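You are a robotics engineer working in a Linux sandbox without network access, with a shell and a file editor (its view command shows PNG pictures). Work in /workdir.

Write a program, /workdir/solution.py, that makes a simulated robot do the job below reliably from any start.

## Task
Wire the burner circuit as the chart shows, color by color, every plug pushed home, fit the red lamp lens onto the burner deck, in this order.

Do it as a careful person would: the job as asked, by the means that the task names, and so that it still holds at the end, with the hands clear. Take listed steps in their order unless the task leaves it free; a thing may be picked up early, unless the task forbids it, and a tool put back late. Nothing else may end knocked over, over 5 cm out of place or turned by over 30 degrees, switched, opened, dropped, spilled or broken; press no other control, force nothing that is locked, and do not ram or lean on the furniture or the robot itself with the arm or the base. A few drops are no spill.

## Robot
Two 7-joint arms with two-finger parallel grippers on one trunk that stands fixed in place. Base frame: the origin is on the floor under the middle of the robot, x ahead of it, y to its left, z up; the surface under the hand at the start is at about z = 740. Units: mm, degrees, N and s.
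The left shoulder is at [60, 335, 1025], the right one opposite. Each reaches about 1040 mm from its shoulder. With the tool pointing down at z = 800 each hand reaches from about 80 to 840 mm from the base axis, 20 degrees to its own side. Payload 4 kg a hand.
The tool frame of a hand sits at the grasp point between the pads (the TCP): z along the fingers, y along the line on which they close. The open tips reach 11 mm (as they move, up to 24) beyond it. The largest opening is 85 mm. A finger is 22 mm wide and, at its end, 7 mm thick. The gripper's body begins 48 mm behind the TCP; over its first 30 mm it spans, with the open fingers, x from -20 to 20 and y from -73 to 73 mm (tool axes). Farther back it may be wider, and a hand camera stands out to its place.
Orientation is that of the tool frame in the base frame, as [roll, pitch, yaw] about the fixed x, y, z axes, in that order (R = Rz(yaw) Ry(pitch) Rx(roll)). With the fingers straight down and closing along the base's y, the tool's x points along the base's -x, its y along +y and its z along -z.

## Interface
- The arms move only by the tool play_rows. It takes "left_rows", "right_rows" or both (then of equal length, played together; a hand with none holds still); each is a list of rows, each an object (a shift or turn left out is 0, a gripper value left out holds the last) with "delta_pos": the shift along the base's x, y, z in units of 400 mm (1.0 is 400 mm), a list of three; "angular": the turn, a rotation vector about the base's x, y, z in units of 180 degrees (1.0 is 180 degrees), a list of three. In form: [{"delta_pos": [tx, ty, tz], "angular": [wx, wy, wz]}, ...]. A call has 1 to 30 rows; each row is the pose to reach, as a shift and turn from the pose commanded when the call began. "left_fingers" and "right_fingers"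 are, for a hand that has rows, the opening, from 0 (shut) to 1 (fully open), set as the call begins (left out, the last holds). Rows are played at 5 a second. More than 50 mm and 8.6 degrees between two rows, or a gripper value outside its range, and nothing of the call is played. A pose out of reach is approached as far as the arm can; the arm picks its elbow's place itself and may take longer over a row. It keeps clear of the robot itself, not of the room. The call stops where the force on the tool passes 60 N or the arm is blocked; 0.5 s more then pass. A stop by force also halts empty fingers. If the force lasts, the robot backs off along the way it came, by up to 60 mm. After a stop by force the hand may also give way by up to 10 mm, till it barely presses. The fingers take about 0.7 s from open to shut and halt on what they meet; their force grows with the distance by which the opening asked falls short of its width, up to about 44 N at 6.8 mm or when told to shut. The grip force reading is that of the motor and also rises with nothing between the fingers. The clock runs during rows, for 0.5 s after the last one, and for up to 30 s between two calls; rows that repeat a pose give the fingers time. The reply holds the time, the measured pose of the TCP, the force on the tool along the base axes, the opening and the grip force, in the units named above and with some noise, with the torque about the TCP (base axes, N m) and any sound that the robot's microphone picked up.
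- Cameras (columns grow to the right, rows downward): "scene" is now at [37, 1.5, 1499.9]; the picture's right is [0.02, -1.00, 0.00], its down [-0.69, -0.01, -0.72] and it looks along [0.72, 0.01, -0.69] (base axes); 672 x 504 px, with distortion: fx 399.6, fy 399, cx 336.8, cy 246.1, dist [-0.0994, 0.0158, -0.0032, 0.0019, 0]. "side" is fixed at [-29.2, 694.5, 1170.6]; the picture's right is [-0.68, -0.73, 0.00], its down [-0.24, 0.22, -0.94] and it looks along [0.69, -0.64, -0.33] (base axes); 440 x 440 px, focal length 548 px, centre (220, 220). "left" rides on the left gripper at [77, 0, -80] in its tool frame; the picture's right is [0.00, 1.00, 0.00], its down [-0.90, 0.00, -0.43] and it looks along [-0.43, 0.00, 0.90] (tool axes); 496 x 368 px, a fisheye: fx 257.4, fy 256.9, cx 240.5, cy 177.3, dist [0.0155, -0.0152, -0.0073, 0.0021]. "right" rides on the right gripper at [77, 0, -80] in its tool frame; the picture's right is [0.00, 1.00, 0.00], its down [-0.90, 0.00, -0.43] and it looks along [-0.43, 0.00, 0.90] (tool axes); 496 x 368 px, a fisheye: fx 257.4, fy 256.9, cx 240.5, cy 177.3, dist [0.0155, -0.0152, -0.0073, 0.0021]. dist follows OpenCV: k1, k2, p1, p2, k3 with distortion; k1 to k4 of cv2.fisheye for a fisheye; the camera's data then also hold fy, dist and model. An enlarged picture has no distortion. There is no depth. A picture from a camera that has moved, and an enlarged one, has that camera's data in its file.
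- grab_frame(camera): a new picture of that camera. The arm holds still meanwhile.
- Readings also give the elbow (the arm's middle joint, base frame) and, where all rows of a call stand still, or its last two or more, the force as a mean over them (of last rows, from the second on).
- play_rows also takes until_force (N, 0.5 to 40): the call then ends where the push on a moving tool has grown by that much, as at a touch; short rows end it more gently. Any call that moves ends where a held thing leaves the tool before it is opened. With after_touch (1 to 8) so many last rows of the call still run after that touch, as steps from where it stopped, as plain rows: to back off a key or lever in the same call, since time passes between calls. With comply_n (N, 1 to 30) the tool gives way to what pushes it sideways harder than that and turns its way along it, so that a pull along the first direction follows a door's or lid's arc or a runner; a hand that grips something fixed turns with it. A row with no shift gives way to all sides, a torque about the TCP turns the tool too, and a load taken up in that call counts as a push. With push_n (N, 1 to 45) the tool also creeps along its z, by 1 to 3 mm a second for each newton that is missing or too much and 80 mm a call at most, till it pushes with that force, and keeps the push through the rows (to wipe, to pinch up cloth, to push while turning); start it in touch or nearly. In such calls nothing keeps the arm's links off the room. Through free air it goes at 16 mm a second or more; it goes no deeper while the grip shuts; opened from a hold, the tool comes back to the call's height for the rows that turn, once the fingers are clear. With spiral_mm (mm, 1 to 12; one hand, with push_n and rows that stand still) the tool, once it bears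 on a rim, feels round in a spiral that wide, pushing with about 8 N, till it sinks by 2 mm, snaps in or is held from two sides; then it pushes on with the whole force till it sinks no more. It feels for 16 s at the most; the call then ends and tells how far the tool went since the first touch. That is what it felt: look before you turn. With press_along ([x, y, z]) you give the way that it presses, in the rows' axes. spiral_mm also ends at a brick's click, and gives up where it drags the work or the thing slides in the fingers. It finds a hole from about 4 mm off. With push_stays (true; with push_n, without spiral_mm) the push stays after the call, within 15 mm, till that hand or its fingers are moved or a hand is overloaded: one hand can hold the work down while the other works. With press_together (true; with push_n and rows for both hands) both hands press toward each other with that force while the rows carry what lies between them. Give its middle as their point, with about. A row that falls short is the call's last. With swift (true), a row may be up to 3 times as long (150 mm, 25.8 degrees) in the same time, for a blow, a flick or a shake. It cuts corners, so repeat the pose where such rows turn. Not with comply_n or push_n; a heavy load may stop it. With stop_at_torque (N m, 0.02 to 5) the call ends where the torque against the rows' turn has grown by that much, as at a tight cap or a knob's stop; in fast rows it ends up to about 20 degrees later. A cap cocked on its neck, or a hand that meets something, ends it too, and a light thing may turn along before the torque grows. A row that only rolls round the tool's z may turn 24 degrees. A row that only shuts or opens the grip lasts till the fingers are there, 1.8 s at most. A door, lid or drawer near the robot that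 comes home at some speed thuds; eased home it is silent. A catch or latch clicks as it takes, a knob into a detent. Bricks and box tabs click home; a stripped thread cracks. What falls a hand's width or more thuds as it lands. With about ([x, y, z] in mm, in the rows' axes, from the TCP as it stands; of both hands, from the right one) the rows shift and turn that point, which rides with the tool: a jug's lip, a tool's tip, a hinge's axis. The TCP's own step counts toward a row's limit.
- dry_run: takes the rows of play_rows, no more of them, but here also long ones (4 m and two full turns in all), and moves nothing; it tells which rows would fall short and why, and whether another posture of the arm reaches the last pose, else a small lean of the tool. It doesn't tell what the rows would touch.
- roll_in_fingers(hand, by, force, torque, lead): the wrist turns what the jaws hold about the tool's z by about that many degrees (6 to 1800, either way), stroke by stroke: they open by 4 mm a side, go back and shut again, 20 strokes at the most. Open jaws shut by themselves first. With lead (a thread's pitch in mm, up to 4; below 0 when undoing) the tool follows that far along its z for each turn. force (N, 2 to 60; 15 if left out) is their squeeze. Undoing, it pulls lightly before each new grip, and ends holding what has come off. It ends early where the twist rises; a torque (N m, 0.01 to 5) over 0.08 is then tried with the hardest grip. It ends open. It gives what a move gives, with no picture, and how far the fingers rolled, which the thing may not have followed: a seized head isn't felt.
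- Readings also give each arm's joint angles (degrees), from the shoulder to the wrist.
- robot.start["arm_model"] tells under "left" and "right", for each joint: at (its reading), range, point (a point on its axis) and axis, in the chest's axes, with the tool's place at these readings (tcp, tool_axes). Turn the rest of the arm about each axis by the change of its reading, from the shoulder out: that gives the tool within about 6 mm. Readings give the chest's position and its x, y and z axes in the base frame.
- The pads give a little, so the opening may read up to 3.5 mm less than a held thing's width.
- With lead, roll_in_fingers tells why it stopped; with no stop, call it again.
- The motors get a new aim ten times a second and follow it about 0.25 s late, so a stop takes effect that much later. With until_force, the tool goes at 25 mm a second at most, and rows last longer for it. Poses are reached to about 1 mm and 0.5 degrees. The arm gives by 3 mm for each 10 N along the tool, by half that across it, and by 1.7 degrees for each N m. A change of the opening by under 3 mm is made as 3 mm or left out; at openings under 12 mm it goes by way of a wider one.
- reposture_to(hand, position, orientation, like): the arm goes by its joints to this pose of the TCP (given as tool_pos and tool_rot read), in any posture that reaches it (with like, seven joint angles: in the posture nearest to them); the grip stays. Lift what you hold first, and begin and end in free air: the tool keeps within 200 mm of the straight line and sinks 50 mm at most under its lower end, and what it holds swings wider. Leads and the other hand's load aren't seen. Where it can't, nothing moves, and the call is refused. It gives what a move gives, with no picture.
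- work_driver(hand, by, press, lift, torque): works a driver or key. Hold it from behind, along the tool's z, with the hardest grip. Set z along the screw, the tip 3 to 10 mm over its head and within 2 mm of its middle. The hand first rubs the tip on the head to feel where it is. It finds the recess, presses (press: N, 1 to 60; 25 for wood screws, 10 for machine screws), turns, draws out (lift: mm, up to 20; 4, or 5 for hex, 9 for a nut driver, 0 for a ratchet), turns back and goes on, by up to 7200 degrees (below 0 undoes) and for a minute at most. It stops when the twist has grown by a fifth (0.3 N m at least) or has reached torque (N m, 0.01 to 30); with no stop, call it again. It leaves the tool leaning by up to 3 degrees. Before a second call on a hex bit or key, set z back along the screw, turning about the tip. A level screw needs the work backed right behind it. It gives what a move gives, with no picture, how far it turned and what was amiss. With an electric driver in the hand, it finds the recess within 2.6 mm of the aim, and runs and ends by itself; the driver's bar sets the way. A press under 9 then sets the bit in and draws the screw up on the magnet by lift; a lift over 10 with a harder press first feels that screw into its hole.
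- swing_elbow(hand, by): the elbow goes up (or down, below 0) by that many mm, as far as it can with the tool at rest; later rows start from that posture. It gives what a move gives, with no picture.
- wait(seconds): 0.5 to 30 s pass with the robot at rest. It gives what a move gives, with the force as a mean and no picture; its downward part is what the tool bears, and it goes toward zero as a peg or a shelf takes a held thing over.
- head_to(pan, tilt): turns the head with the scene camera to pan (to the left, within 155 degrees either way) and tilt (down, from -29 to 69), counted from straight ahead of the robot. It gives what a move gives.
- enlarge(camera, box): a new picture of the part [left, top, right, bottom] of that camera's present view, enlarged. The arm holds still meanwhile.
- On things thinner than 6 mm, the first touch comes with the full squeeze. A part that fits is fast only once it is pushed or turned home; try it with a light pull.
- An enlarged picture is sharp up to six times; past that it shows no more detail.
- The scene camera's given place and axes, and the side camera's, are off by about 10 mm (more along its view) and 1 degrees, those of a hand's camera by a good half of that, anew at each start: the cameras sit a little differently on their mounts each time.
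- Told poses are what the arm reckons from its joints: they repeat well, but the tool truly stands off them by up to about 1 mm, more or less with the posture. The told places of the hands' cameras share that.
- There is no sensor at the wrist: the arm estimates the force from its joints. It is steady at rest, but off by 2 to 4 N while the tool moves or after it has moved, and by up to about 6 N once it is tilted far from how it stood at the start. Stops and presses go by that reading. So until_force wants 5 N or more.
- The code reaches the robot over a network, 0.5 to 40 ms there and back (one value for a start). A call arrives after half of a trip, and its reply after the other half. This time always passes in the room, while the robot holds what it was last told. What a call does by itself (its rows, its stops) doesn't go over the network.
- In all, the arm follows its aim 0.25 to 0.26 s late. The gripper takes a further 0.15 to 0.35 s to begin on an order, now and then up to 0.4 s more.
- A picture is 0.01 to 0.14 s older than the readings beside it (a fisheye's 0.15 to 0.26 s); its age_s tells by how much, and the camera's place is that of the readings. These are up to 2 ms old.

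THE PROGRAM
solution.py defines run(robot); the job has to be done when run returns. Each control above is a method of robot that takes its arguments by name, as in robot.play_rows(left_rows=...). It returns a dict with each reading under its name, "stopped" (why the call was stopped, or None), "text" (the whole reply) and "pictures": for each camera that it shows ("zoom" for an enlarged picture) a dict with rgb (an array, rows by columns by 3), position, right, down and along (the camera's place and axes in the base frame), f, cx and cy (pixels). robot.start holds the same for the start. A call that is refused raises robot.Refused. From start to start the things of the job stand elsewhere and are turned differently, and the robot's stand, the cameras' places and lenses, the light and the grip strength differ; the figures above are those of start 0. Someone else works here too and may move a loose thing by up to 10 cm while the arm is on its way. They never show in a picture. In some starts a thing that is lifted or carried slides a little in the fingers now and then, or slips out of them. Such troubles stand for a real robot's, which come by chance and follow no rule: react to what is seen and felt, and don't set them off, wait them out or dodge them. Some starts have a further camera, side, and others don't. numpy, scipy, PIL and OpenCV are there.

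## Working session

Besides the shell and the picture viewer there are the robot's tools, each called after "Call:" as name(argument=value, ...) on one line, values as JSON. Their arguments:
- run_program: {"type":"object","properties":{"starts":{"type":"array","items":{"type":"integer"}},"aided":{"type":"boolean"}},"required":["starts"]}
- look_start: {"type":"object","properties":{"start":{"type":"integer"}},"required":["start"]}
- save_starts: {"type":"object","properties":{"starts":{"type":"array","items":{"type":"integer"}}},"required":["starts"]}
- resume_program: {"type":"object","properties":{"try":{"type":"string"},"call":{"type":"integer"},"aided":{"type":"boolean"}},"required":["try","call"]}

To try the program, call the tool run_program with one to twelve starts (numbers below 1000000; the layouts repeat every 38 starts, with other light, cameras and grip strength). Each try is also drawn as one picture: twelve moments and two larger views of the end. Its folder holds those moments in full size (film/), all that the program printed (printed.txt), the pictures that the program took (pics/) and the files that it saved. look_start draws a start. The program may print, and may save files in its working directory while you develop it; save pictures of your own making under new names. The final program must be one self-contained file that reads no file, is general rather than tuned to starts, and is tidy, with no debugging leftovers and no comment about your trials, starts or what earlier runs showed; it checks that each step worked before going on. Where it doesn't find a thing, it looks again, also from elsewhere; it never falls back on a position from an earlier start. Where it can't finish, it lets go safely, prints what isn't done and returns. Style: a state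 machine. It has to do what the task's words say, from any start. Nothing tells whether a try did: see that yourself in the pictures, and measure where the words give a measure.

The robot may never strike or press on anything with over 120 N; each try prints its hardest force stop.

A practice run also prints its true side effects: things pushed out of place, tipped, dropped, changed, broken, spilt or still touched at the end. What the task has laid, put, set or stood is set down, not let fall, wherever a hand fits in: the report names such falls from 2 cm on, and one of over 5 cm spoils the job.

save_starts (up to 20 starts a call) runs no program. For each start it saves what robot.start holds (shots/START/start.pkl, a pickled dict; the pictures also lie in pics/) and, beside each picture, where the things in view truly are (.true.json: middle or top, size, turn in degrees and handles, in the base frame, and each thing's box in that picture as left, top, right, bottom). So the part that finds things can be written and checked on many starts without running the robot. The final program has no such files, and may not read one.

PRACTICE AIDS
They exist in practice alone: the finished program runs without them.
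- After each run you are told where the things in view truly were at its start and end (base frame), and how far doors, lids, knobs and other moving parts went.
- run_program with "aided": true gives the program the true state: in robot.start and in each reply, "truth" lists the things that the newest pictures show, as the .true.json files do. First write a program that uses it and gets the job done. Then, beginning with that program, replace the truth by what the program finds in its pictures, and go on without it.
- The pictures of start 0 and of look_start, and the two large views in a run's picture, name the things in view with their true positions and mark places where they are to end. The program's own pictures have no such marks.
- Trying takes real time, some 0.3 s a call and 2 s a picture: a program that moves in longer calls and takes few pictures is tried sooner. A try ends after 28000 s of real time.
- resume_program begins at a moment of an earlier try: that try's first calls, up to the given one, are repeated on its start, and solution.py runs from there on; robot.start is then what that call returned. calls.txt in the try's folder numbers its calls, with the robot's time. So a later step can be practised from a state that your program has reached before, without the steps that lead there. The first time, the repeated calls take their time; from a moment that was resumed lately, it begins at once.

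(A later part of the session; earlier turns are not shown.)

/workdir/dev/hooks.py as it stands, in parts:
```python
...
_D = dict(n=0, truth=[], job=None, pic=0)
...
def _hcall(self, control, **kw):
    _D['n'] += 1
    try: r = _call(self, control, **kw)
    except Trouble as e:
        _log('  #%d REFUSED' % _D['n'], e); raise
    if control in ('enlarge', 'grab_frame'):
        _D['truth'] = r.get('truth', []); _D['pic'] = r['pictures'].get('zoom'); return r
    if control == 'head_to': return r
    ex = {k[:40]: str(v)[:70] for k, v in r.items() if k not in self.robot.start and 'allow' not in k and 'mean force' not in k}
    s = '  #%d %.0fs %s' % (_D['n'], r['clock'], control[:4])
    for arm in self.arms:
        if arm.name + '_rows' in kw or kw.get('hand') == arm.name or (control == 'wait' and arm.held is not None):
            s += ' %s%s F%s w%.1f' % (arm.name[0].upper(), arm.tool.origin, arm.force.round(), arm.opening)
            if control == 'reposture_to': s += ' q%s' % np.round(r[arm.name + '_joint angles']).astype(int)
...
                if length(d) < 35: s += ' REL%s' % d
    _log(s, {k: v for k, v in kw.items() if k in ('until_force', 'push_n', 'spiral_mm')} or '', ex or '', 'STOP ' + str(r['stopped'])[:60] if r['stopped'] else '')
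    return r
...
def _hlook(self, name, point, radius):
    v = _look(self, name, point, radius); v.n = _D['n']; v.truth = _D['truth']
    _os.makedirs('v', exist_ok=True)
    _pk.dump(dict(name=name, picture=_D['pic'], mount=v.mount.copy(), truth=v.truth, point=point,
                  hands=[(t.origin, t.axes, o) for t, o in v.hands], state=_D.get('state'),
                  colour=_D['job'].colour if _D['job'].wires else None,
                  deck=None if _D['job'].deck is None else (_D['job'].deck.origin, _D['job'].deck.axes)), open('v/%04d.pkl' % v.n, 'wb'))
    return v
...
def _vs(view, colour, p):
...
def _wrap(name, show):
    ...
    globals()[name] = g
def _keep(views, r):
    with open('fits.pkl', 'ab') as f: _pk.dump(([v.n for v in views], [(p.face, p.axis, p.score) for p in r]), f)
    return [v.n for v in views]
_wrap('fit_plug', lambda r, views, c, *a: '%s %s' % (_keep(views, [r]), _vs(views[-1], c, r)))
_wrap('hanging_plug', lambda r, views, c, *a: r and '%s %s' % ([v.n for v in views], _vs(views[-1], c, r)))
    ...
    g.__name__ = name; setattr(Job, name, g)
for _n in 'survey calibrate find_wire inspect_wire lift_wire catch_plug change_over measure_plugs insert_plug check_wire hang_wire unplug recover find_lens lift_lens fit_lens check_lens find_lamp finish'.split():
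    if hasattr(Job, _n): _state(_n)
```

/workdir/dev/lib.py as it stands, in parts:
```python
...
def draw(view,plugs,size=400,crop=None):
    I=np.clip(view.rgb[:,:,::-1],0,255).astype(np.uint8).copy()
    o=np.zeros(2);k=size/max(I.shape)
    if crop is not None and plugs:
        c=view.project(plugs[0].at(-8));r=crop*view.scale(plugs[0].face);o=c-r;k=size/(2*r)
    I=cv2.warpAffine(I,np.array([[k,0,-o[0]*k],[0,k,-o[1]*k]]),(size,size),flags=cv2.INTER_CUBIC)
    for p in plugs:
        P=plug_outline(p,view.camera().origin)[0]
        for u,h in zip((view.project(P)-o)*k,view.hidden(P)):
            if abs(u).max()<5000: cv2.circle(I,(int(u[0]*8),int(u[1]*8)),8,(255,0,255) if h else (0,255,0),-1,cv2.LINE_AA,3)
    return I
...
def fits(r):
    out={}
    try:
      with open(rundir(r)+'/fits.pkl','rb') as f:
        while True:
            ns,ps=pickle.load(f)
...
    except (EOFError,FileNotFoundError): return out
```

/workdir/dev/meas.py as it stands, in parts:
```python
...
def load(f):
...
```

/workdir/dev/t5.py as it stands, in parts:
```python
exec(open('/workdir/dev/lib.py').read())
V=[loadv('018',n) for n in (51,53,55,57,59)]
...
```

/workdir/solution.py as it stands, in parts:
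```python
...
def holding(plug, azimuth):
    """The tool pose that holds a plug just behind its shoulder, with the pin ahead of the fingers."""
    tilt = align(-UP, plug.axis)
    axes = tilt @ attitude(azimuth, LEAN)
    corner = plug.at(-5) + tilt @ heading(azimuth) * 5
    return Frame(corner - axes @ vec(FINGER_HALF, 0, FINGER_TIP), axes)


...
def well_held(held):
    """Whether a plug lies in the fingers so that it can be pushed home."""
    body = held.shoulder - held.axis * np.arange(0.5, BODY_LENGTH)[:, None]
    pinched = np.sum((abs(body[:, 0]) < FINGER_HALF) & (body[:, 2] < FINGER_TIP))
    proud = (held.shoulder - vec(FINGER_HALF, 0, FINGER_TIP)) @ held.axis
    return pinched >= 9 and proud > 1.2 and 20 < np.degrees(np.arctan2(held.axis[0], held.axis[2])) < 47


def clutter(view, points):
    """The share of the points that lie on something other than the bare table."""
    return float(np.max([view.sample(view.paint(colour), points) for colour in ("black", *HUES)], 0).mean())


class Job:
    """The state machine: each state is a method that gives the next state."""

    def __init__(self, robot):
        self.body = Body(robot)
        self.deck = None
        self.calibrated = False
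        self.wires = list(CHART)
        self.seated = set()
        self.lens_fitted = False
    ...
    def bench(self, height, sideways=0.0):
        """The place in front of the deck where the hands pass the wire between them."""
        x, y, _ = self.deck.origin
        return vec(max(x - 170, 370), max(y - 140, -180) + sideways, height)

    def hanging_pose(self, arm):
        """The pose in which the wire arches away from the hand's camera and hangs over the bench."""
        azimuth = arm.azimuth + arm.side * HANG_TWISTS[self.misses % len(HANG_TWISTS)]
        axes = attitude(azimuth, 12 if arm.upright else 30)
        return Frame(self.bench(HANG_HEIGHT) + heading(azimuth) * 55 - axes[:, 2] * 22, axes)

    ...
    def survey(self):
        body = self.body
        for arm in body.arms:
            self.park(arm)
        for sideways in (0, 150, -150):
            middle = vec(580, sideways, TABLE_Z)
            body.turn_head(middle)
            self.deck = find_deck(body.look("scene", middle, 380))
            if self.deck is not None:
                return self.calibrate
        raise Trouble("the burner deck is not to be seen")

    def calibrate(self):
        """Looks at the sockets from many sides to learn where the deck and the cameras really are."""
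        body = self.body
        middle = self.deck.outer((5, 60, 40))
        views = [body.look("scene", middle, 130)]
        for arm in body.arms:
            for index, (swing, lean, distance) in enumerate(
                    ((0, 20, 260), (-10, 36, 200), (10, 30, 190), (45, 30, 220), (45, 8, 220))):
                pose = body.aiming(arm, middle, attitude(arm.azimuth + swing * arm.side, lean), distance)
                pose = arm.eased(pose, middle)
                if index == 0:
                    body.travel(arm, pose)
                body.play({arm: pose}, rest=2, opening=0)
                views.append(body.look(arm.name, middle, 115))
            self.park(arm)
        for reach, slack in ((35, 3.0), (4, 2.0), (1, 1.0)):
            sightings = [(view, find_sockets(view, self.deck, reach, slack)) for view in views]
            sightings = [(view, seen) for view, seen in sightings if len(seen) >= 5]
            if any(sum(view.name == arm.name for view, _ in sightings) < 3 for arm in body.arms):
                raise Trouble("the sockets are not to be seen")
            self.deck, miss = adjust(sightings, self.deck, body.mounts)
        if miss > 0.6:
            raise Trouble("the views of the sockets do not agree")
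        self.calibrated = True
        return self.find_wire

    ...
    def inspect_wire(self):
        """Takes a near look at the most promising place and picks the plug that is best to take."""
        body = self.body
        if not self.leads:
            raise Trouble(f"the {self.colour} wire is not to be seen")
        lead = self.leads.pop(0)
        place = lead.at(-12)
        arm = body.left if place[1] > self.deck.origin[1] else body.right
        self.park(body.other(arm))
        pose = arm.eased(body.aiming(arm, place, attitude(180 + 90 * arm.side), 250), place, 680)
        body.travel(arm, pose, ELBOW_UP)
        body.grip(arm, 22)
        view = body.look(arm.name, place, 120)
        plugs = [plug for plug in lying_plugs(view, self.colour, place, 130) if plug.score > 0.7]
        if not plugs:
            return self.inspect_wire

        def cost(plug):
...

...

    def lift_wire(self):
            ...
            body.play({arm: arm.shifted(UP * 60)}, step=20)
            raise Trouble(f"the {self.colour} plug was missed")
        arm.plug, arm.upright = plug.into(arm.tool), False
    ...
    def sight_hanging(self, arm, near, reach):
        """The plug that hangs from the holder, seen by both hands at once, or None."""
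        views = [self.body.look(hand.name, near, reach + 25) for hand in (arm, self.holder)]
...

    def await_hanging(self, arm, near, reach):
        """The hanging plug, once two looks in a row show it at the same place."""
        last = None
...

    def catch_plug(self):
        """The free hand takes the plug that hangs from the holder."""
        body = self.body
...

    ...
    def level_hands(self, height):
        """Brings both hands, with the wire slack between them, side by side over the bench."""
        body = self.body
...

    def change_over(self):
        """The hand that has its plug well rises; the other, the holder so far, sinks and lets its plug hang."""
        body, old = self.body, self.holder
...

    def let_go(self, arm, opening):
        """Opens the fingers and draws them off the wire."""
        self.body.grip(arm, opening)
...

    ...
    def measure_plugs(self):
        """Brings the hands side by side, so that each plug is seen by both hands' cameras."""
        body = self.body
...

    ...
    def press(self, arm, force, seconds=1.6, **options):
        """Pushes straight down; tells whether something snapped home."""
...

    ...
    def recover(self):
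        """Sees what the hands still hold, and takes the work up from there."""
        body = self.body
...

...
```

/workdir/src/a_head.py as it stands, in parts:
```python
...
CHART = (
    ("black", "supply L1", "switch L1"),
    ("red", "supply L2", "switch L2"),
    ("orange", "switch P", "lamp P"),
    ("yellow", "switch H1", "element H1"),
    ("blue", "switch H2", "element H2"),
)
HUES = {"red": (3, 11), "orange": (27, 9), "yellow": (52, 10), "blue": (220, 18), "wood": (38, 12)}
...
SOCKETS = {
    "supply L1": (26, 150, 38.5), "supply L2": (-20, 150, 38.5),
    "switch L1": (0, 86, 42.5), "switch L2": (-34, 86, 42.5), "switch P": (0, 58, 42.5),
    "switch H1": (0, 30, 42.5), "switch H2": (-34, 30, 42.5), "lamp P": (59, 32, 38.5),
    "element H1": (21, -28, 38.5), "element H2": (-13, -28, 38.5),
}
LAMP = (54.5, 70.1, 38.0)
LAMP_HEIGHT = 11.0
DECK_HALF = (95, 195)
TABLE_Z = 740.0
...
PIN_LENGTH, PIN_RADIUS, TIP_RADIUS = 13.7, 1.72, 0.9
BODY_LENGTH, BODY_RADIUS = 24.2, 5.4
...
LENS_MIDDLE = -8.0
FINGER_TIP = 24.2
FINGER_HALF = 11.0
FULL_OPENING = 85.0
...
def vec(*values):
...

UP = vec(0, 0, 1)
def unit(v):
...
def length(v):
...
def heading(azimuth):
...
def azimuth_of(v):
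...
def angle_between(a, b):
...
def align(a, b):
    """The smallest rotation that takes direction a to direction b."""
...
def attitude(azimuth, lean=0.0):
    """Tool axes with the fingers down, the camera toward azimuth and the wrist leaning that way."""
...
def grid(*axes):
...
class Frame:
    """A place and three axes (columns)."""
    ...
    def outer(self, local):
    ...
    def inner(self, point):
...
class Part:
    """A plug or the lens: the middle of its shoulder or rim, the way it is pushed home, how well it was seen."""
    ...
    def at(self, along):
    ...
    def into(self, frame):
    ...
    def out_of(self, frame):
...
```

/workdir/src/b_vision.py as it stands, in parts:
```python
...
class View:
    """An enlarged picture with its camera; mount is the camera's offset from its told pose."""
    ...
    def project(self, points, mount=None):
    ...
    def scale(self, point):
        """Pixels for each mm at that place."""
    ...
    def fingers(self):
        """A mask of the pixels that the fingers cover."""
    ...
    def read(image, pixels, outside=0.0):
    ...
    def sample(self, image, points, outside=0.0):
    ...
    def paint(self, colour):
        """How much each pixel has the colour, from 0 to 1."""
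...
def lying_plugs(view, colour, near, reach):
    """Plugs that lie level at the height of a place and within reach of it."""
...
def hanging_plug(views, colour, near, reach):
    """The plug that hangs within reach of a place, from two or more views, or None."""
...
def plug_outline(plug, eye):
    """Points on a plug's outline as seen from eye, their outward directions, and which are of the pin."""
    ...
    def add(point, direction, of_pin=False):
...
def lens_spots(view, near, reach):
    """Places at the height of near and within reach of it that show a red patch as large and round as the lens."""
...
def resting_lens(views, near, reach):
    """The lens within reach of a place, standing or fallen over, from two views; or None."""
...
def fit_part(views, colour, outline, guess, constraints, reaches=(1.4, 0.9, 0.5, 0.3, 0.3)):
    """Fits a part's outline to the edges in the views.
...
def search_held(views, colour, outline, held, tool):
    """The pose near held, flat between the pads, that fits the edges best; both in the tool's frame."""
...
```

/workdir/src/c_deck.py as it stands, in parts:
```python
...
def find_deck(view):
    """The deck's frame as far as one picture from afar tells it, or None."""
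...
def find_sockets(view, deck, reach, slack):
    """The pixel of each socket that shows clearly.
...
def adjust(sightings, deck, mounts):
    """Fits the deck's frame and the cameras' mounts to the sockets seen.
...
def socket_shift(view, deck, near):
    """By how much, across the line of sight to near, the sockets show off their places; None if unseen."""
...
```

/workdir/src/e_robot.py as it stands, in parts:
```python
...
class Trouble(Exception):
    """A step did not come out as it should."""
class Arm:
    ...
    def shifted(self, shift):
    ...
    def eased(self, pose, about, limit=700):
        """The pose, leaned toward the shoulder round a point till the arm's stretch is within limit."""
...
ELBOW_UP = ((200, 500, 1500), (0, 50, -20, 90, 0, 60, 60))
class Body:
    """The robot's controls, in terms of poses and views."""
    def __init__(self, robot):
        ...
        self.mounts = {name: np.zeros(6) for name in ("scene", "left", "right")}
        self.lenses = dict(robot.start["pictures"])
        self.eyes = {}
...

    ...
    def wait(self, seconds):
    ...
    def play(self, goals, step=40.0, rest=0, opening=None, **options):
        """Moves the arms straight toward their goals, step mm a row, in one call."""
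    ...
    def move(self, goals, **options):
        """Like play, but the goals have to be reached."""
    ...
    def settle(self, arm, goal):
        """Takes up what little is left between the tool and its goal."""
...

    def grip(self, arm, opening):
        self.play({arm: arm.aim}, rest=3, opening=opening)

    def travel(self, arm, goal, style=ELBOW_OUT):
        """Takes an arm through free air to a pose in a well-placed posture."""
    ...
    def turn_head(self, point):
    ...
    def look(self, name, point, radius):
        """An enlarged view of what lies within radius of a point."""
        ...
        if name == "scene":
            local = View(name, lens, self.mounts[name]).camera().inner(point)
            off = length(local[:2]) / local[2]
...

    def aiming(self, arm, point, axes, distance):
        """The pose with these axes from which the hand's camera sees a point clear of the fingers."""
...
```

```bash
cd /workdir && python - <<'E'
s=open('src/e_robot.py').read()
s=s.replace('''    def grip(self, arm, opening):''','''    def press(self, arm, force, **options):
        """Pushes straight down; tells whether something snapped home."""
        reply = self.play({arm: arm.aim}, rest=8, push_n=force, press_along=[0, 0, -1], **options)
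        return any(sound in str(reply.get("heard")) for sound in ("snap", "click"))

    def grip(self, arm, opening):''')
s=s.replace('self.lenses','self.pictures').replace('lens = self.pictures[name]','first = self.pictures[name]').replace('View(name, lens,','View(name, first,').replace('lens["','first["')
open('src/e_robot.py','w').write(s)
E
cat > src/f_job.py <<'E'

# ---------------------------------------------------------------- holds

LEAN = 35
LENS_LEAN = 24
HANG_HEIGHT = 1080
HANG_DROP = 220
HANG_TWISTS = (0, 35, 0, -12)
# Toward which side of the deck the wrist leans over a socket, so that the hand clears the plugs already in.
LEAN_TOWARD = {"supply L1": 145, "supply L2": 145, "switch P": 190, "switch H1": 180, "switch H2": 175}


def holding(plug, azimuth):
    """The tool pose that holds a plug just behind its shoulder, with the pin ahead of the fingers."""
    tilt = align(-UP, plug.axis)
    axes = tilt @ attitude(azimuth, LEAN)
    corner = plug.at(-5) + tilt @ heading(azimuth) * 5
    return Frame(corner - axes @ vec(FINGER_HALF, 0, FINGER_TIP), axes)


USUAL_HOLD = Part(np.zeros(3), -UP).into(holding(Part(np.zeros(3), -UP), 180))


def lens_attitude(azimuth):
    """Tool axes with the wrist leaning toward azimuth and the camera high on the other side."""
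    return attitude(azimuth + 180, -LENS_LEAN)


def holding_lens(lens, azimuth):
    """The tool pose that holds the standing lens by its wall, with the rim ahead of the fingers."""
    axes = lens_attitude(azimuth)
    corner = lens.face + UP * 3 + heading(azimuth) * 7
    return Frame(corner - axes @ vec(-FINGER_HALF, 0, FINGER_TIP), axes)


def presenting(held, place, axes):
    """The tool pose, near these axes, that puts a held part's face at a place and turns it straight down."""
    axes = align(axes @ held.axis, -UP) @ axes
    return Frame(place - axes @ held.face, axes)


def well_held(held):
    """Whether a plug lies in the fingers so that it can be pushed home."""
    body = held.face - held.axis * np.arange(0.5, BODY_LENGTH)[:, None]
    pinched = np.sum((abs(body[:, 0]) < FINGER_HALF) & (body[:, 2] < FINGER_TIP))
    proud = (held.face - vec(FINGER_HALF, 0, FINGER_TIP)) @ held.axis
    return pinched >= 9 and proud > 1.2 and 20 < np.degrees(np.arctan2(held.axis[0], held.axis[2])) < 47


def lens_well_held(held):
    """Whether the lens lies in the fingers so that it can be pushed home."""
    proud = (held.face - vec(-FINGER_HALF, 0, FINGER_TIP)) @ held.axis
    return 0.5 < proud < 8 and 12 < np.degrees(np.arctan2(-held.axis[0], held.axis[2])) < 38


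def clutter(view, points):
    """The share of the points that lie on something other than the bare table."""
    return float(np.max([view.sample(view.paint(colour), points) for colour in ("black", *HUES)], 0).mean())


# ---------------------------------------------------------------- the job

# Places on the table, in the deck's frame, to look at from afar and from near by.
FAR_LOOKS = ((0, 310), (0, -310), (-170, 0))
NEAR_LOOKS = ((0, 300), (0, -300), (-180, 270), (-180, -270), (-180, 0), (160, 300), (160, -300))
PATIENCE = 10


class Job:
    """The state machine: each state is a method that gives the next state."""

    def __init__(self, robot):
        self.body = Body(robot)
        self.deck = None
        self.calibrated = False
        self.seated = set()
        self.lens_fitted = False
        self.leads = []
        self.target = None
        self.holder = None
        self.misses = 0

    # -- progress and places

    @property
    def wires(self):
        """The wires that are still to be done, in their order."""
        return [wire for wire in CHART if not self.seated.issuperset(wire[1:])]

    @property
    def colour(self):
        return self.wires[0][0] if self.wires else "red"

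    @property
    def thing(self):
        return f"{self.colour} plug" if self.wires else "lens"

    @property
    def outline(self):
        return plug_outline if self.wires else lens_outline

    def socket_name(self, arm):
        return self.wires[0][1 if arm.side > 0 else 2]

    def socket(self, arm):
        return self.deck.outer(SOCKETS[self.socket_name(arm)])

    def lean_over(self, arm):
        return LEAN_TOWARD.get(self.socket_name(arm), arm.azimuth) + azimuth_of(self.deck.axes[:, 0])

    def bench(self, height, sideways=0.0):
        """The place in front of the deck where the hands pass the wire between them."""
        x, y, _ = self.deck.origin
        return vec(max(x - 170, 370), max(y - 140, -180) + sideways, height)

    def hanging_pose(self, arm):
        """The pose in which the wire arches away from the hand's camera and hangs over the bench."""
        azimuth = arm.azimuth + arm.side * HANG_TWISTS[self.misses % len(HANG_TWISTS)]
        axes = attitude(azimuth, 12 if arm.upright else 30)
        return Frame(self.bench(HANG_HEIGHT) + heading(azimuth) * 55 - axes[:, 2] * 22, axes)

    # -- small moves

    def rise(self, arm, height):
        if arm.aim.origin[2] < height - 10:
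            high = vec(*arm.aim.origin[:2], height)
            self.body.play({arm: arm.eased(Frame(high, arm.aim.axes), high, 722)}, step=25)

    def park(self, arm):
        pose = Frame(vec(380, 440 * arm.side, 1020), attitude(arm.azimuth, 30))
        if length(arm.tool.origin - pose.origin) > 20:
            self.rise(arm, 960)
            self.body.travel(arm, pose)

    def stand_aside(self, arm):
        """Takes an empty hand up and out of the other's way, with its camera on the deck."""
        place = self.deck.outer((-130, 50 + 230 * arm.side, 230))
        self.rise(arm, place[2] - 10)
        self.body.play({arm: Frame(place, attitude(arm.azimuth, LEAN))})

    def let_go(self, arm, opening):
        """Opens the fingers and draws them off the wire."""
        self.body.grip(arm, opening)
        arm.held = None
        away = unit(arm.aim.axes[:, 0] * [1, 1, 0])
        self.body.play({arm: arm.shifted(away * 50 - arm.aim.axes[:, 2] * 50)}, step=15)

    def put_down(self, arm, place):
        """Lowers what a hand holds over a place till it touches, and leaves it there."""
        body = self.body
        self.rise(arm, 900)
        body.play({arm: Frame(vec(*place[:2], arm.aim.origin[2]), arm.aim.axes)}, step=25)
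        body.play({arm: Frame(vec(*place[:2], TABLE_Z + 110), arm.aim.axes)}, step=25)
        body.play({arm: Frame(vec(*place[:2], TABLE_Z + 22), arm.aim.axes)}, step=4, until_force=7)
        body.grip(arm, 30)
        arm.held = None
        body.play({arm: arm.shifted(UP * 40)}, step=10)

    def check_holds(self):
        """Raises Trouble if a part has left a hand."""
        if any(arm.held is not None and arm.opening < 5 for arm in self.body.arms):
            raise Trouble(f"the {self.thing} slipped out")

    def scan(self, find, height):
        """The places that most likely hold what find(view, middle) looks for, then all the others."""
        body = self.body
        for arm in body.arms:
            self.park(arm)
        found = []
        for place in FAR_LOOKS:
            middle = self.deck.outer((*place, height))
            body.turn_head(middle)
            found += find(body.look("scene", middle, 240), middle)
        likely = [vec(*part.at(-12)[:2], middle[2]) for part in sorted(found, key=lambda part: -part.score)[:4]]
        return likely + [self.deck.outer((*place, height)) for place in NEAR_LOOKS]

    def next_lead(self):
        """The next place to look at and the arm for it; the other is parked."""
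        if not self.leads:
            raise Trouble(f"the {self.thing} is not to be seen")
        place = self.leads.pop(0)
        arm = self.body.left if place[1] > self.deck.origin[1] else self.body.right
        self.park(self.body.other(arm))
        self.rise(arm, 900)
        return place, arm

    # -- the deck

    def survey(self):
        body = self.body
        for arm in body.arms:
            self.park(arm)
        for sideways in (0, 150, -150):
            middle = vec(580, sideways, TABLE_Z)
            body.turn_head(middle)
            self.deck = find_deck(body.look("scene", middle, 380))
            if self.deck is not None:
                return self.calibrate
        raise Trouble("the burner deck is not to be seen")

    def calibrate(self):
        """Looks at the sockets from many sides to learn where the deck and the cameras really are."""
        body = self.body
        middle = self.deck.outer((5, 60, 40))
        views = [body.look("scene", middle, 130)]
        for arm in body.arms:
            for index, (swing, lean, distance) in enumerate(
                    ((0, 20, 260), (-10, 36, 200), (10, 30, 190), (45, 30, 220), (45, 8, 220))):
                pose = body.aiming(arm, middle, attitude(arm.azimuth + swing * arm.side, lean), distance)
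                pose = arm.eased(pose, middle)
                if index == 0:
                    body.travel(arm, pose)
                body.play({arm: pose}, rest=2, opening=0)
                views.append(body.look(arm.name, middle, 115))
            self.park(arm)
        for reach, slack in ((35, 3.0), (4, 2.0), (1, 1.0)):
            sightings = [(view, find_sockets(view, self.deck, reach, slack)) for view in views]
            sightings = [(view, seen) for view, seen in sightings if len(seen) >= 5]
            if any(sum(view.name == arm.name for view, _ in sightings) < 3 for arm in body.arms):
                raise Trouble("the sockets are not to be seen")
            self.deck, miss = adjust(sightings, self.deck, body.mounts)
        if miss > 0.6:
            raise Trouble("the views of the sockets do not agree")
        self.calibrated = True
        return self.find_wire

    # -- a wire from the table into the hands

    def find_wire(self):
        self.leads = self.scan(lambda view, middle: lying_plugs(view, self.colour, middle, 330), BODY_RADIUS)
        return self.inspect_wire

    def inspect_wire(self):
        """Takes a near look at the most promising place and picks the plug that is best to take."""
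        body = self.body
        place, arm = self.next_lead()
        pose = arm.eased(body.aiming(arm, place, attitude(180 + 90 * arm.side), 250), place, 680)
        body.travel(arm, pose, ELBOW_UP)
        body.grip(arm, 22)
        view = body.look(arm.name, place, 130)
        plugs = [plug for plug in lying_plugs(view, self.colour, place, 150) if plug.score > 0.7]
        if not plugs:
            return self.inspect_wire

        def cost(plug):
            across = np.cross(UP, plug.axis)
            prints = grid(np.arange(-24, 1, 2), (-19, -16, -13, -10, 10, 13, 16, 19))
            points = plug.face + prints[:, :1] * plug.axis + prints[:, 1:] * across - UP * 3
            stretch = arm.stretch(Frame(plug.at(-12) + UP * 20, attitude(0)))
            return 4 * clutter(view, points) + max(stretch - 690, 0) / 120 + stretch / 2000 - plug.score

        self.holder, self.target = arm, min(plugs, key=cost)
        return self.lift_wire

    def lift_wire(self):
        body, arm = self.body, self.holder

        def grasp(plug):
            middle = plug.at(-12)
            pose = Frame(middle + UP * (FINGER_TIP - 4.2), attitude(azimuth_of(plug.axis)))
            pose = arm.eased(pose, middle, 722)
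            lowest = pose.outer(grid((-FINGER_HALF, FINGER_HALF), (-15, 15), (FINGER_TIP,)))[:, 2].min()
            return Frame(pose.origin + UP * (middle[2] - 4.4 - lowest), pose.axes)

        plug = self.target
        pose = grasp(plug)
        body.move({arm: Frame(pose.origin - pose.axes[:, 2] * 30, pose.axes)}, rest=2)
        view = body.look(arm.name, plug.at(-10), 45)
        plugs = [other for other in lying_plugs(view, self.colour, plug.at(-12), 12) if other.score > 0.6]
        if not plugs:
            raise Trouble(f"the {self.thing} is not where it was seen")
        height = plug.face[2]
        plug = fit_part([view], self.colour, plug_outline, plugs[0],
                        lambda fit: vec((fit.face[2] - height) / 0.5, fit.axis[2] / 0.02))
        pose = grasp(plug)
        body.move({arm: Frame(pose.origin + UP * 12, pose.axes)}, step=10)
        body.play({arm: pose}, step=3, until_force=8)
        body.grip(arm, 0)
        if not 8.5 < arm.opening < 12.5:
            body.grip(arm, 22)
            raise Trouble(f"the {self.thing} was missed")
        arm.held, arm.upright = plug.into(arm.tool), False
        body.play({arm: arm.eased(arm.shifted(UP * 50), arm.tool.origin + UP * 50, 715)}, step=15)
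        high = vec(min(plug.face[0], 720), plug.face[1], HANG_HEIGHT)
        body.play({arm: arm.eased(Frame(high, arm.tool.axes), high, 700)}, step=25)
        self.check_holds()
        front = vec(self.bench(0)[0], high[1], HANG_HEIGHT + 20)
        body.play({arm: Frame(front, arm.tool.axes)}, step=30)
        self.check_holds()
        body.travel(arm, self.hanging_pose(arm))
        return self.catch_plug

    def sight_hanging(self, arm, near, reach):
        """The plug that hangs from the holder, seen by both hands at once, or None."""
        views = [self.body.look(hand.name, near, reach + 25) for hand in (arm, self.holder)]
        guess = hanging_plug(views, self.colour, near, reach)
        if guess is None or guess.score < 0.55:
            return None
        plug = fit_part(views, self.colour, plug_outline, guess, lambda fit: (fit.face - guess.face) / 4,
                        (2.0, 1.4, 0.9, 0.5, 0.3))
        return plug if plug.score > 0.3 and angle_between(plug.axis, -UP) < 40 else None

    def await_hanging(self, arm, near, reach):
        """The hanging plug, once two looks in a row show it at the same place."""
        last = None
        for attempt in range(10):
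            self.check_holds()
            plug = self.sight_hanging(arm, near, reach) if last is None else self.sight_hanging(arm, last.at(-12), 30)
            if plug is not None and last is not None and length(plug.at(-12) - last.at(-12)) < 1.5 + 0.2 * attempt:
                return plug
            if plug is None and last is None and attempt >= 2:
                break
            last = plug
            self.body.wait(0.5 + 0.25 * (attempt % 3))
        self.misses += 1
        raise Trouble(f"the hanging {self.thing} is not to be seen at rest")

    def catch_plug(self):
        """The free hand takes the plug that hangs from the holder."""
        body = self.body
        arm = body.other(self.holder)
        near = self.bench(HANG_HEIGHT - HANG_DROP)
        body.move({arm: body.aiming(arm, near, attitude(arm.azimuth, LEAN), 240)}, rest=3, opening=FULL_OPENING)
        plug = self.await_hanging(arm, near, 85)
        back = unit(heading(arm.azimuth) + 0.4 * UP)
        for _ in range(3):
            pose, last = holding(plug, arm.azimuth), plug
            body.move({arm: Frame(pose.origin + back * 24, pose.axes)}, step=25, rest=2, opening=45)
            plug = self.await_hanging(arm, plug.at(-12), 30)
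            if length(plug.at(-12) - last.at(-12)) < 5:
                break
        body.move({arm: holding(plug, arm.azimuth)}, step=10, rest=1, opening=32)
        self.close_on(arm, plug)
        return self.measure_plugs if self.holder.upright else self.change_over

    def close_on(self, arm, plug):
        """Shuts the fingers on a plug that points down."""
        self.body.grip(arm, 0)
        if not 8.5 < arm.opening < 12.5:
            self.misses += 1
            self.let_go(arm, 28)
            raise Trouble(f"the {self.thing} was missed")
        held = plug.into(arm.tool)
        arm.held, arm.upright = Part(held.face * [1, 0, 1], unit(held.axis * [1, 0, 1])), True

    def level_hands(self, height):
        """Brings both hands, with the wire slack between them, side by side over the bench."""
        body = self.body
        high, low = sorted(body.arms, key=lambda arm: -arm.tool.origin[2])
        if high.tool.origin[2] > low.tool.origin[2] + 120:
            aside = vec(0, high.side, 0)
            body.move({high: high.shifted(aside * 40 - UP * 100), low: low.shifted(UP * 90 - aside * 60)}, step=25)
        body.move({arm: Frame(self.bench(height, 70 * arm.side), attitude(arm.azimuth, 30)) for arm in body.arms},
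                  step=25)

    def change_over(self):
        """The hand that has its plug well rises; the other, the holder so far, sinks and lets its plug hang."""
        body, old = self.body, self.holder
        new = body.other(old)
        self.level_hands(HANG_HEIGHT - 80)
        self.check_holds()
        body.move({old: Frame(self.bench(HANG_HEIGHT - 160, 60 * old.side), old.aim.axes),
                   new: self.hanging_pose(new)}, step=25, rest=1)
        self.check_holds()
        self.let_go(old, 45)
        self.holder = new
        return self.catch_plug

    def hang_wire(self):
        """Brings a wire that one hand holds back to where it hangs free."""
        body, arm = self.body, self.holder
        free = body.other(arm)
        body.play({free: free.shifted(heading(free.azimuth) * 70 + UP * 40)}, step=25)
        self.park(free)
        self.rise(arm, self.hanging_pose(arm).origin[2])
        body.move({arm: self.hanging_pose(arm)}, step=25)
        return self.catch_plug

    # -- parts between the fingers

    def fit_held(self, arm, views, known, doubt):
        """Fits the part between an arm's fingers, within about doubt mm of a known pose."""
        tool = arm.tool

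        def constraints(fit):
            local = fit.into(tool)
            return np.concatenate([(local.face - known.face) / vec(doubt, 0.6, doubt),
                                   (local.axis - known.axis) / vec(doubt / 30, 0.02, doubt / 30)])

        return fit_part(views, self.colour, self.outline, known.out_of(tool), constraints, (0.6, 0.4, 0.3)).into(tool)

    def measure_held(self, arm):
        """Finds how a part lies between the fingers, with the cameras of both hands."""
        body = self.body
        part = arm.held.out_of(arm.tool)
        views = [body.look(arm.name, part.at(-9), 38), body.look(body.other(arm).name, part.face, 34)]
        arm.held = self.fit_held(arm, views, search_held(views, self.colour, self.outline, arm.held, arm.tool), 2.0)

    def check_unmoved(self, arm, view, marks):
        """Raises Trouble if the hand's own view shows these points of its part off their places."""
        now = search_held([view], self.colour, self.outline, arm.held, arm.tool)
        before, after = (arm.tool.outer([part.at(along) for along in marks]) for part in (arm.held, now))
        if abs(view.project(after) - view.project(before)).max() > 1.3 * view.scale(before[0]):
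            self.misses += 1
            raise Trouble(f"the {self.thing} has moved in the fingers")

    def measure_plugs(self):
        """Brings the hands side by side, so that each plug is seen by both hands' cameras."""
        body = self.body
        busy = [arm for arm in body.arms if arm.held is not None]
        if len(busy) == 2 and abs(body.left.tool.origin[2] - body.right.tool.origin[2]) > 120:
            self.level_hands(HANG_HEIGHT - 100)
        if len(busy) == 2 and body.left.tool.origin[0] < self.bench(0)[0] + 40:
            middle = self.bench(900)
        else:
            middle = (self.socket(body.left) + self.socket(body.right)) / 2 + vec(-50, -30, 120)
        middle = middle + UP * 10 * (self.misses % 3)
        goals = {arm: presenting(arm.held if arm in busy and well_held(arm.held) else USUAL_HOLD,
                                 middle + vec(0, 48 * arm.side, 0), attitude(arm.azimuth, LEAN)) for arm in body.arms}
        body.move({arm: Frame(vec(*arm.aim.origin[:2], goals[arm].origin[2]), arm.aim.axes) for arm in body.arms},
                  step=25)
        body.move(goals, step=25, rest=3)
        self.check_holds()
        for arm in busy:
            self.measure_held(arm)
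        for arm in busy:
            if not well_held(arm.held):
                self.holder = arm
                return self.change_over if len(busy) == 2 else self.unplug
        return self.insert_plug

    # -- into the sockets

    def come_over(self, arm, pose):
        """Brings a hand down to a pose at its socket, while the other waits beside it or stands aside."""
        body, other = self.body, self.body.other(arm)
        if other.held is None:
            self.stand_aside(other)
        for shift in (vec(-30, 0, 90), vec(0, 0, 0)):
            goals = {arm: Frame(pose.origin + shift, pose.axes)}
            if other.held is not None:
                beside = self.socket(arm) + vec(-30, 150 * other.side, 90 + shift[2] / 4)
                goals[other] = presenting(USUAL_HOLD, beside, attitude(other.azimuth, LEAN))
            body.move(goals, step=25, rest=2)
            self.check_holds()

    def push_home(self, arm, seat, entry):
        """Feels the held part onto its seat, which it meets at the height entry, and pushes till it snaps."""
        body = self.body

        def entered():
            return (arm.held.out_of(arm.tool).face - seat)[2] < entry - 3.5

        snapped = body.press(arm, 7)
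        if not entered():
            snapped = body.press(arm, 9, spiral_mm=3)
        for force in (18, 28, 37, 45):
            if not snapped and entered():
                snapped = body.press(arm, force)
        body.press(arm, 2)
        if not snapped:
            self.misses += 1
            body.play({arm: arm.shifted(UP * 30)}, step=6)
            raise Trouble(f"the {self.thing} did not go home")

    def insert_plug(self):
        body = self.body
        arm = body.left if body.left.held is not None else body.right
        socket, axes = self.socket(arm), attitude(self.lean_over(arm), LEAN)
        self.come_over(arm, presenting(arm.held, socket + UP * 28, axes))
        view = body.look(arm.name, socket + UP * 22, 55)
        self.check_unmoved(arm, view, (0, -BODY_LENGTH))
        arm.held = self.fit_held(arm, [view], arm.held, 0.2)
        shift = socket_shift(view, self.deck, socket)
        socket = socket + (0 if shift is None else shift)
        pose = presenting(arm.held, socket + UP * (PIN_LENGTH + 2), axes)
        body.move({arm: pose}, step=6, rest=1)
        body.settle(arm, pose)
        self.push_home(arm, socket, PIN_LENGTH)
        self.seated.add(self.socket_name(arm))
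        self.let_go(arm, 20)
        self.stand_aside(arm)
        return self.insert_plug if body.other(arm).held is not None else self.check_wires

    def unplug(self):
        """Pulls the wire's one seated plug out again, so that the other can be taken anew."""
        body = self.body
        arm = next(arm for arm in body.arms if self.socket_name(arm) in self.seated)
        other = body.other(arm)
        plug, azimuth = Part(self.socket(arm), -UP), self.lean_over(arm)
        pose = holding(plug, azimuth)
        self.stand_aside(arm)
        body.grip(arm, 22)
        self.come_over(arm, Frame(pose.origin + heading(azimuth) * 28 + UP * 14, pose.axes))
        body.play({arm: pose}, step=4, until_force=12)
        self.close_on(arm, plug)
        body.play({arm: arm.shifted(UP * 40)}, step=3)
        self.seated.discard(self.socket_name(arm))
        body.play({arm: arm.shifted(UP * 70)}, step=15)
        self.check_holds()
        self.holder = arm if other.held is None else other
        return self.hang_wire if other.held is None else self.change_over

    def check_wires(self):
        body = self.body
        middle = self.deck.outer((10, 60, 50))
        for arm in body.arms:
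            self.stand_aside(arm)
        body.turn_head(middle)
        views = [body.look(name, middle, 115) for name in ("scene", "left", "right")]
        self.misses = 0
        return self.find_wire if self.wires else self.finish if self.lens_fitted else self.find_lens

    # -- the lens

    def find_lens(self):
        self.leads = self.scan(lambda view, middle: lens_spots(view, middle, 300), -LENS_MIDDLE)
        return self.inspect_lens

    def inspect_lens(self):
        """Looks at the most promising place from two sides."""
        body = self.body
        place, arm = self.next_lead()
        views = []
        for lean, distance in ((-LENS_LEAN, 260), (8, 230)):
            pose = arm.eased(body.aiming(arm, place, attitude(arm.azimuth + 180, lean), distance), place)
            if not views:
                body.travel(arm, pose)
            body.move({arm: pose}, rest=2, opening=30)
            spots = lens_spots(body.look(arm.name, place, 130), place, 150)
            if not spots:
                return self.inspect_lens
            place = spots[0].at(LENS_MIDDLE)
            views.append(body.look(arm.name, place, 45))
        self.holder, self.target = arm, resting_lens(views, place, 45)
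        return self.inspect_lens if self.target is None else self.lift_lens

    def lift_lens(self):
        body, arm, lens = self.body, self.holder, self.target
        if angle_between(lens.axis, -UP) > 20:
            raise Trouble("the lens has fallen over")

        def cost(azimuth):
            pose = holding_lens(lens, azimuth)
            corners = self.deck.inner(pose.outer(grid((-FINGER_HALF, FINGER_HALF), (-22, -8, 8, 22), (FINGER_TIP,))))
            room = np.max(abs(corners[:, :2]) - DECK_HALF, axis=1).min()
            return max(5 - room, 0) + abs(azimuth - 180 + 20 * arm.side) / 100

        azimuth = min(range(90, 271, 10), key=cost)
        pose = holding_lens(lens, azimuth)
        body.move({arm: Frame(pose.origin + UP * 35, pose.axes)}, step=25, rest=2, opening=28)
        view = body.look(arm.name, lens.at(LENS_MIDDLE), 30)
        height = lens.face[2]
        lens = fit_part([view], "red", lens_outline, lens,
                        lambda fit: np.append((fit.axis + UP) / 0.01, (fit.face[2] - height) / 0.3))
        if lens.score < 0.5:
            raise Trouble("the lens is not where it was seen")
        body.play({arm: holding_lens(lens, azimuth)}, step=4, until_force=8)
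        body.grip(arm, 0)
        if not 12 < arm.opening < 17.5:
            body.grip(arm, 28)
            raise Trouble("the lens was missed")
        held = lens.into(arm.tool)
        arm.held = Part(held.face * [1, 0, 1], unit(held.axis * [1, 0, 1]))
        return self.fit_lens

    def fit_lens(self):
        body, arm = self.body, self.holder
        other = body.other(arm)
        lamp, axes = self.deck.outer(LAMP), lens_attitude(180 - 12 * arm.side)
        above = lamp + vec(-20, 0, 160)
        self.rise(arm, above[2] + 25)
        self.check_holds()
        self.rise(other, above[2] + 25)
        body.move({arm: presenting(arm.held, above, axes),
                   other: presenting(USUAL_HOLD, above + vec(0, 100 * other.side, 0), attitude(other.azimuth, LEAN))},
                  step=25, rest=3)
        self.check_holds()
        self.measure_held(arm)
        self.stand_aside(other)
        if not lens_well_held(arm.held):
            self.put_down(arm, self.bench(0))
            raise Trouble("the lens has moved in the fingers")

        def over(shift):
            return presenting(arm.held, lamp + UP * (LAMP_HEIGHT + 1.3) + shift, axes)

        # The lens comes down beside the lamp and circles close over it, so that no wire stays under its rim.
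        body.move({arm: over(vec(-16, 0, 30))}, step=15)
        self.check_holds()
        body.play({arm: over(vec(-16, 0, 0))}, step=4, until_force=8)
        for azimuth in (0, 90, 180, 270, 0):
            body.play({arm: over(heading(azimuth) * 4.5)}, step=4)
            body.look(other.name, lamp + UP * 10, 40)
        body.move({arm: over(0)}, step=4, rest=1)
        body.settle(arm, over(0))
        self.check_holds()
        self.check_unmoved(arm, body.look(arm.name, lamp + UP * 20, 30), (LENS_MIDDLE,))
        self.push_home(arm, lamp, LAMP_HEIGHT)
        body.look(other.name, lamp + UP * 10, 40)
        self.lens_fitted = True
        body.grip(arm, 23)
        arm.held = None
        body.play({arm: arm.shifted(UP * 25)}, step=6)
        body.play({arm: arm.shifted(-arm.aim.axes[:, 2] * 130)}, step=12)
        body.look(arm.name, lamp + UP * 10, 60)
        return self.check_wires

    # -- trouble and the end

    def recover(self):
        """Sees what the hands still hold, and takes the work up from there."""
        body = self.body
        if not self.calibrated:
            return self.survey
        slipped = [arm for arm in body.arms if arm.held is not None and arm.opening < 5]
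        for arm in slipped:
            arm.held = None
        busy = [arm for arm in body.arms if arm.held is not None]
        plugged = self.wires and any(self.socket_name(arm) in self.seated for arm in body.arms)
        for arm in slipped:
            if arm.opening > 1.5 and not busy and not plugged:
                self.put_down(arm, self.bench(0))
            self.let_go(arm, 30)
        if not self.wires:
            return self.check_wires if self.lens_fitted else self.fit_lens if busy else self.find_lens
        if len(busy) == 2:
            flat = [arm for arm in busy if not arm.upright]
            self.holder = flat[0] if flat else self.holder
            return self.change_over if flat else self.measure_plugs
        if plugged:
            return self.measure_plugs if busy else self.unplug
        if not busy:
            return self.find_wire
        self.holder = busy[0]
        return self.hang_wire

    def give_up(self):
        """Lays down what the hands hold."""
        body = self.body
        busy = [arm for arm in body.arms if arm.held is not None]
        if len(busy) == 2:
            self.level_hands(900)
            self.let_go(busy.pop(), 45)
        for arm in busy:
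            plugged = self.wires and self.socket_name(body.other(arm)) in self.seated
            self.put_down(arm, self.deck.outer((-75, -30, 0)) if plugged else self.bench(0))
        return self.finish

    def finish(self):
        for arm in self.body.arms:
            self.body.grip(arm, 30)
            self.park(arm)

    def run(self):
        state, best, setbacks = self.survey, 0, 0
        while state is not None:
            try:
                state = state()
            except Trouble as trouble:
                print(trouble)
                setbacks = setbacks + 1 if len(self.seated) <= best else 1
                best = max(best, len(self.seated))
                if setbacks <= PATIENCE:
                    state = self.recover
                else:
                    state = self.give_up if setbacks == PATIENCE + 1 else self.finish if state != self.finish else None
        for colour, first, second in self.wires:
            print(f"not done: the {colour} wire from {first} to {second}")
        if not self.lens_fitted:
            print("not done: the red lens on the lamp")


def run(robot):
    Job(robot).run()
E
python - <<'E'
s=open('/workdir/dev/hooks.py').read()
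s=s.replace("_wrap('fit_plug', lambda r, views, c, *a: '%s %s' % (_keep(views, [r]), _vs(views[-1], c, r)))",
"_wrap('fit_part', lambda r, views, c, o, *a: '%s %s' % (_keep(views, [r], o is lens_outline), _vs(views[-1], c if o is plug_outline else 'none', r)))\n_wrap('lens_spots', lambda r, view, *a: '%s %s' % (view.n, [(p.face.round().tolist(), round(p.score, 2)) for p in r[:3]]))")
s=s.replace("def _keep(views, r):","def _keep(views, r, lens=False):").replace("[(p.face, p.axis, p.score) for p in r]), f)","[(p.face, p.axis, p.score) for p in r], lens), f)")
s=s.replace("check_wire hang_wire unplug recover find_lens lift_lens fit_lens check_lens find_lamp finish","check_wires hang_wire unplug reseat recover find_lens inspect_lens raise_lens lift_lens fit_lens check_lens give_up finish")
s=s.replace("""            elif arm.held is not None and _D['job'].wires and arm.upright:
                d = arm.held.out_of(arm.tool).face - _D['job'].socket(arm)""","""            elif arm.held is not None and (arm.upright or not _D['job'].wires):
                d = arm.held.out_of(arm.tool).face - (_D['job'].socket(arm) if _D['job'].wires else _D['job'].deck.outer(LAMP))""")
s=s.replace("and 'mean force' not in k}","and 'mean force' not in k and 'stops so far' not in k}")
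s=s.replace("colour=_D['job'].colour if _D['job'].wires else None,","colour=_D['job'].colour, seated=set(_D['job'].seated),")
open('/workdir/dev/hooks.py','w').write(s)
s=open('/workdir/dev/lib.py').read()
s=s.replace("P=plug_outline(p,","P=(lens_outline if getattr(p,'lens',0) else plug_outline)(p,")
s=s.replace("""ns,ps=pickle.load(f)
            for n in ns: out[n]=[Part(*p) for p in ps]""","""ns,ps,*l=pickle.load(f); P=[Part(*p) for p in ps]
            for p in P: p.lens=l and l[0]
            for n in ns: out[n]=P""")
open('/workdir/dev/lib.py','w').write(s)
E
./build.sh; grep -n "shoulder" src/b_vision.py src/e_robot.py | head -20
```

```text
src/b_vision.py:104:def plug_scores(view, colour, shoulders, axes):
src/b_vision.py:106:    scores = np.empty(len(shoulders))
src/b_vision.py:107:    for first in range(0, len(shoulders), 20000):
src/b_vision.py:109:        shoulder, axis = shoulders[part, None], axes[part, None]
src/b_vision.py:110:        across = np.cross(axis, unit(shoulder - view.camera().origin))
src/b_vision.py:113:        points = shoulder + axis * (PROBE_PLACES[:, :1] + past_rim) + unit(across) * PROBE_PLACES[:, 1:]
src/e_robot.py:43:        """The distance from shoulder to wrist in a pose."""
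src/e_robot.py:47:        """The pose, leaned toward the shoulder round a point till the arm's stretch is within limit."""
```

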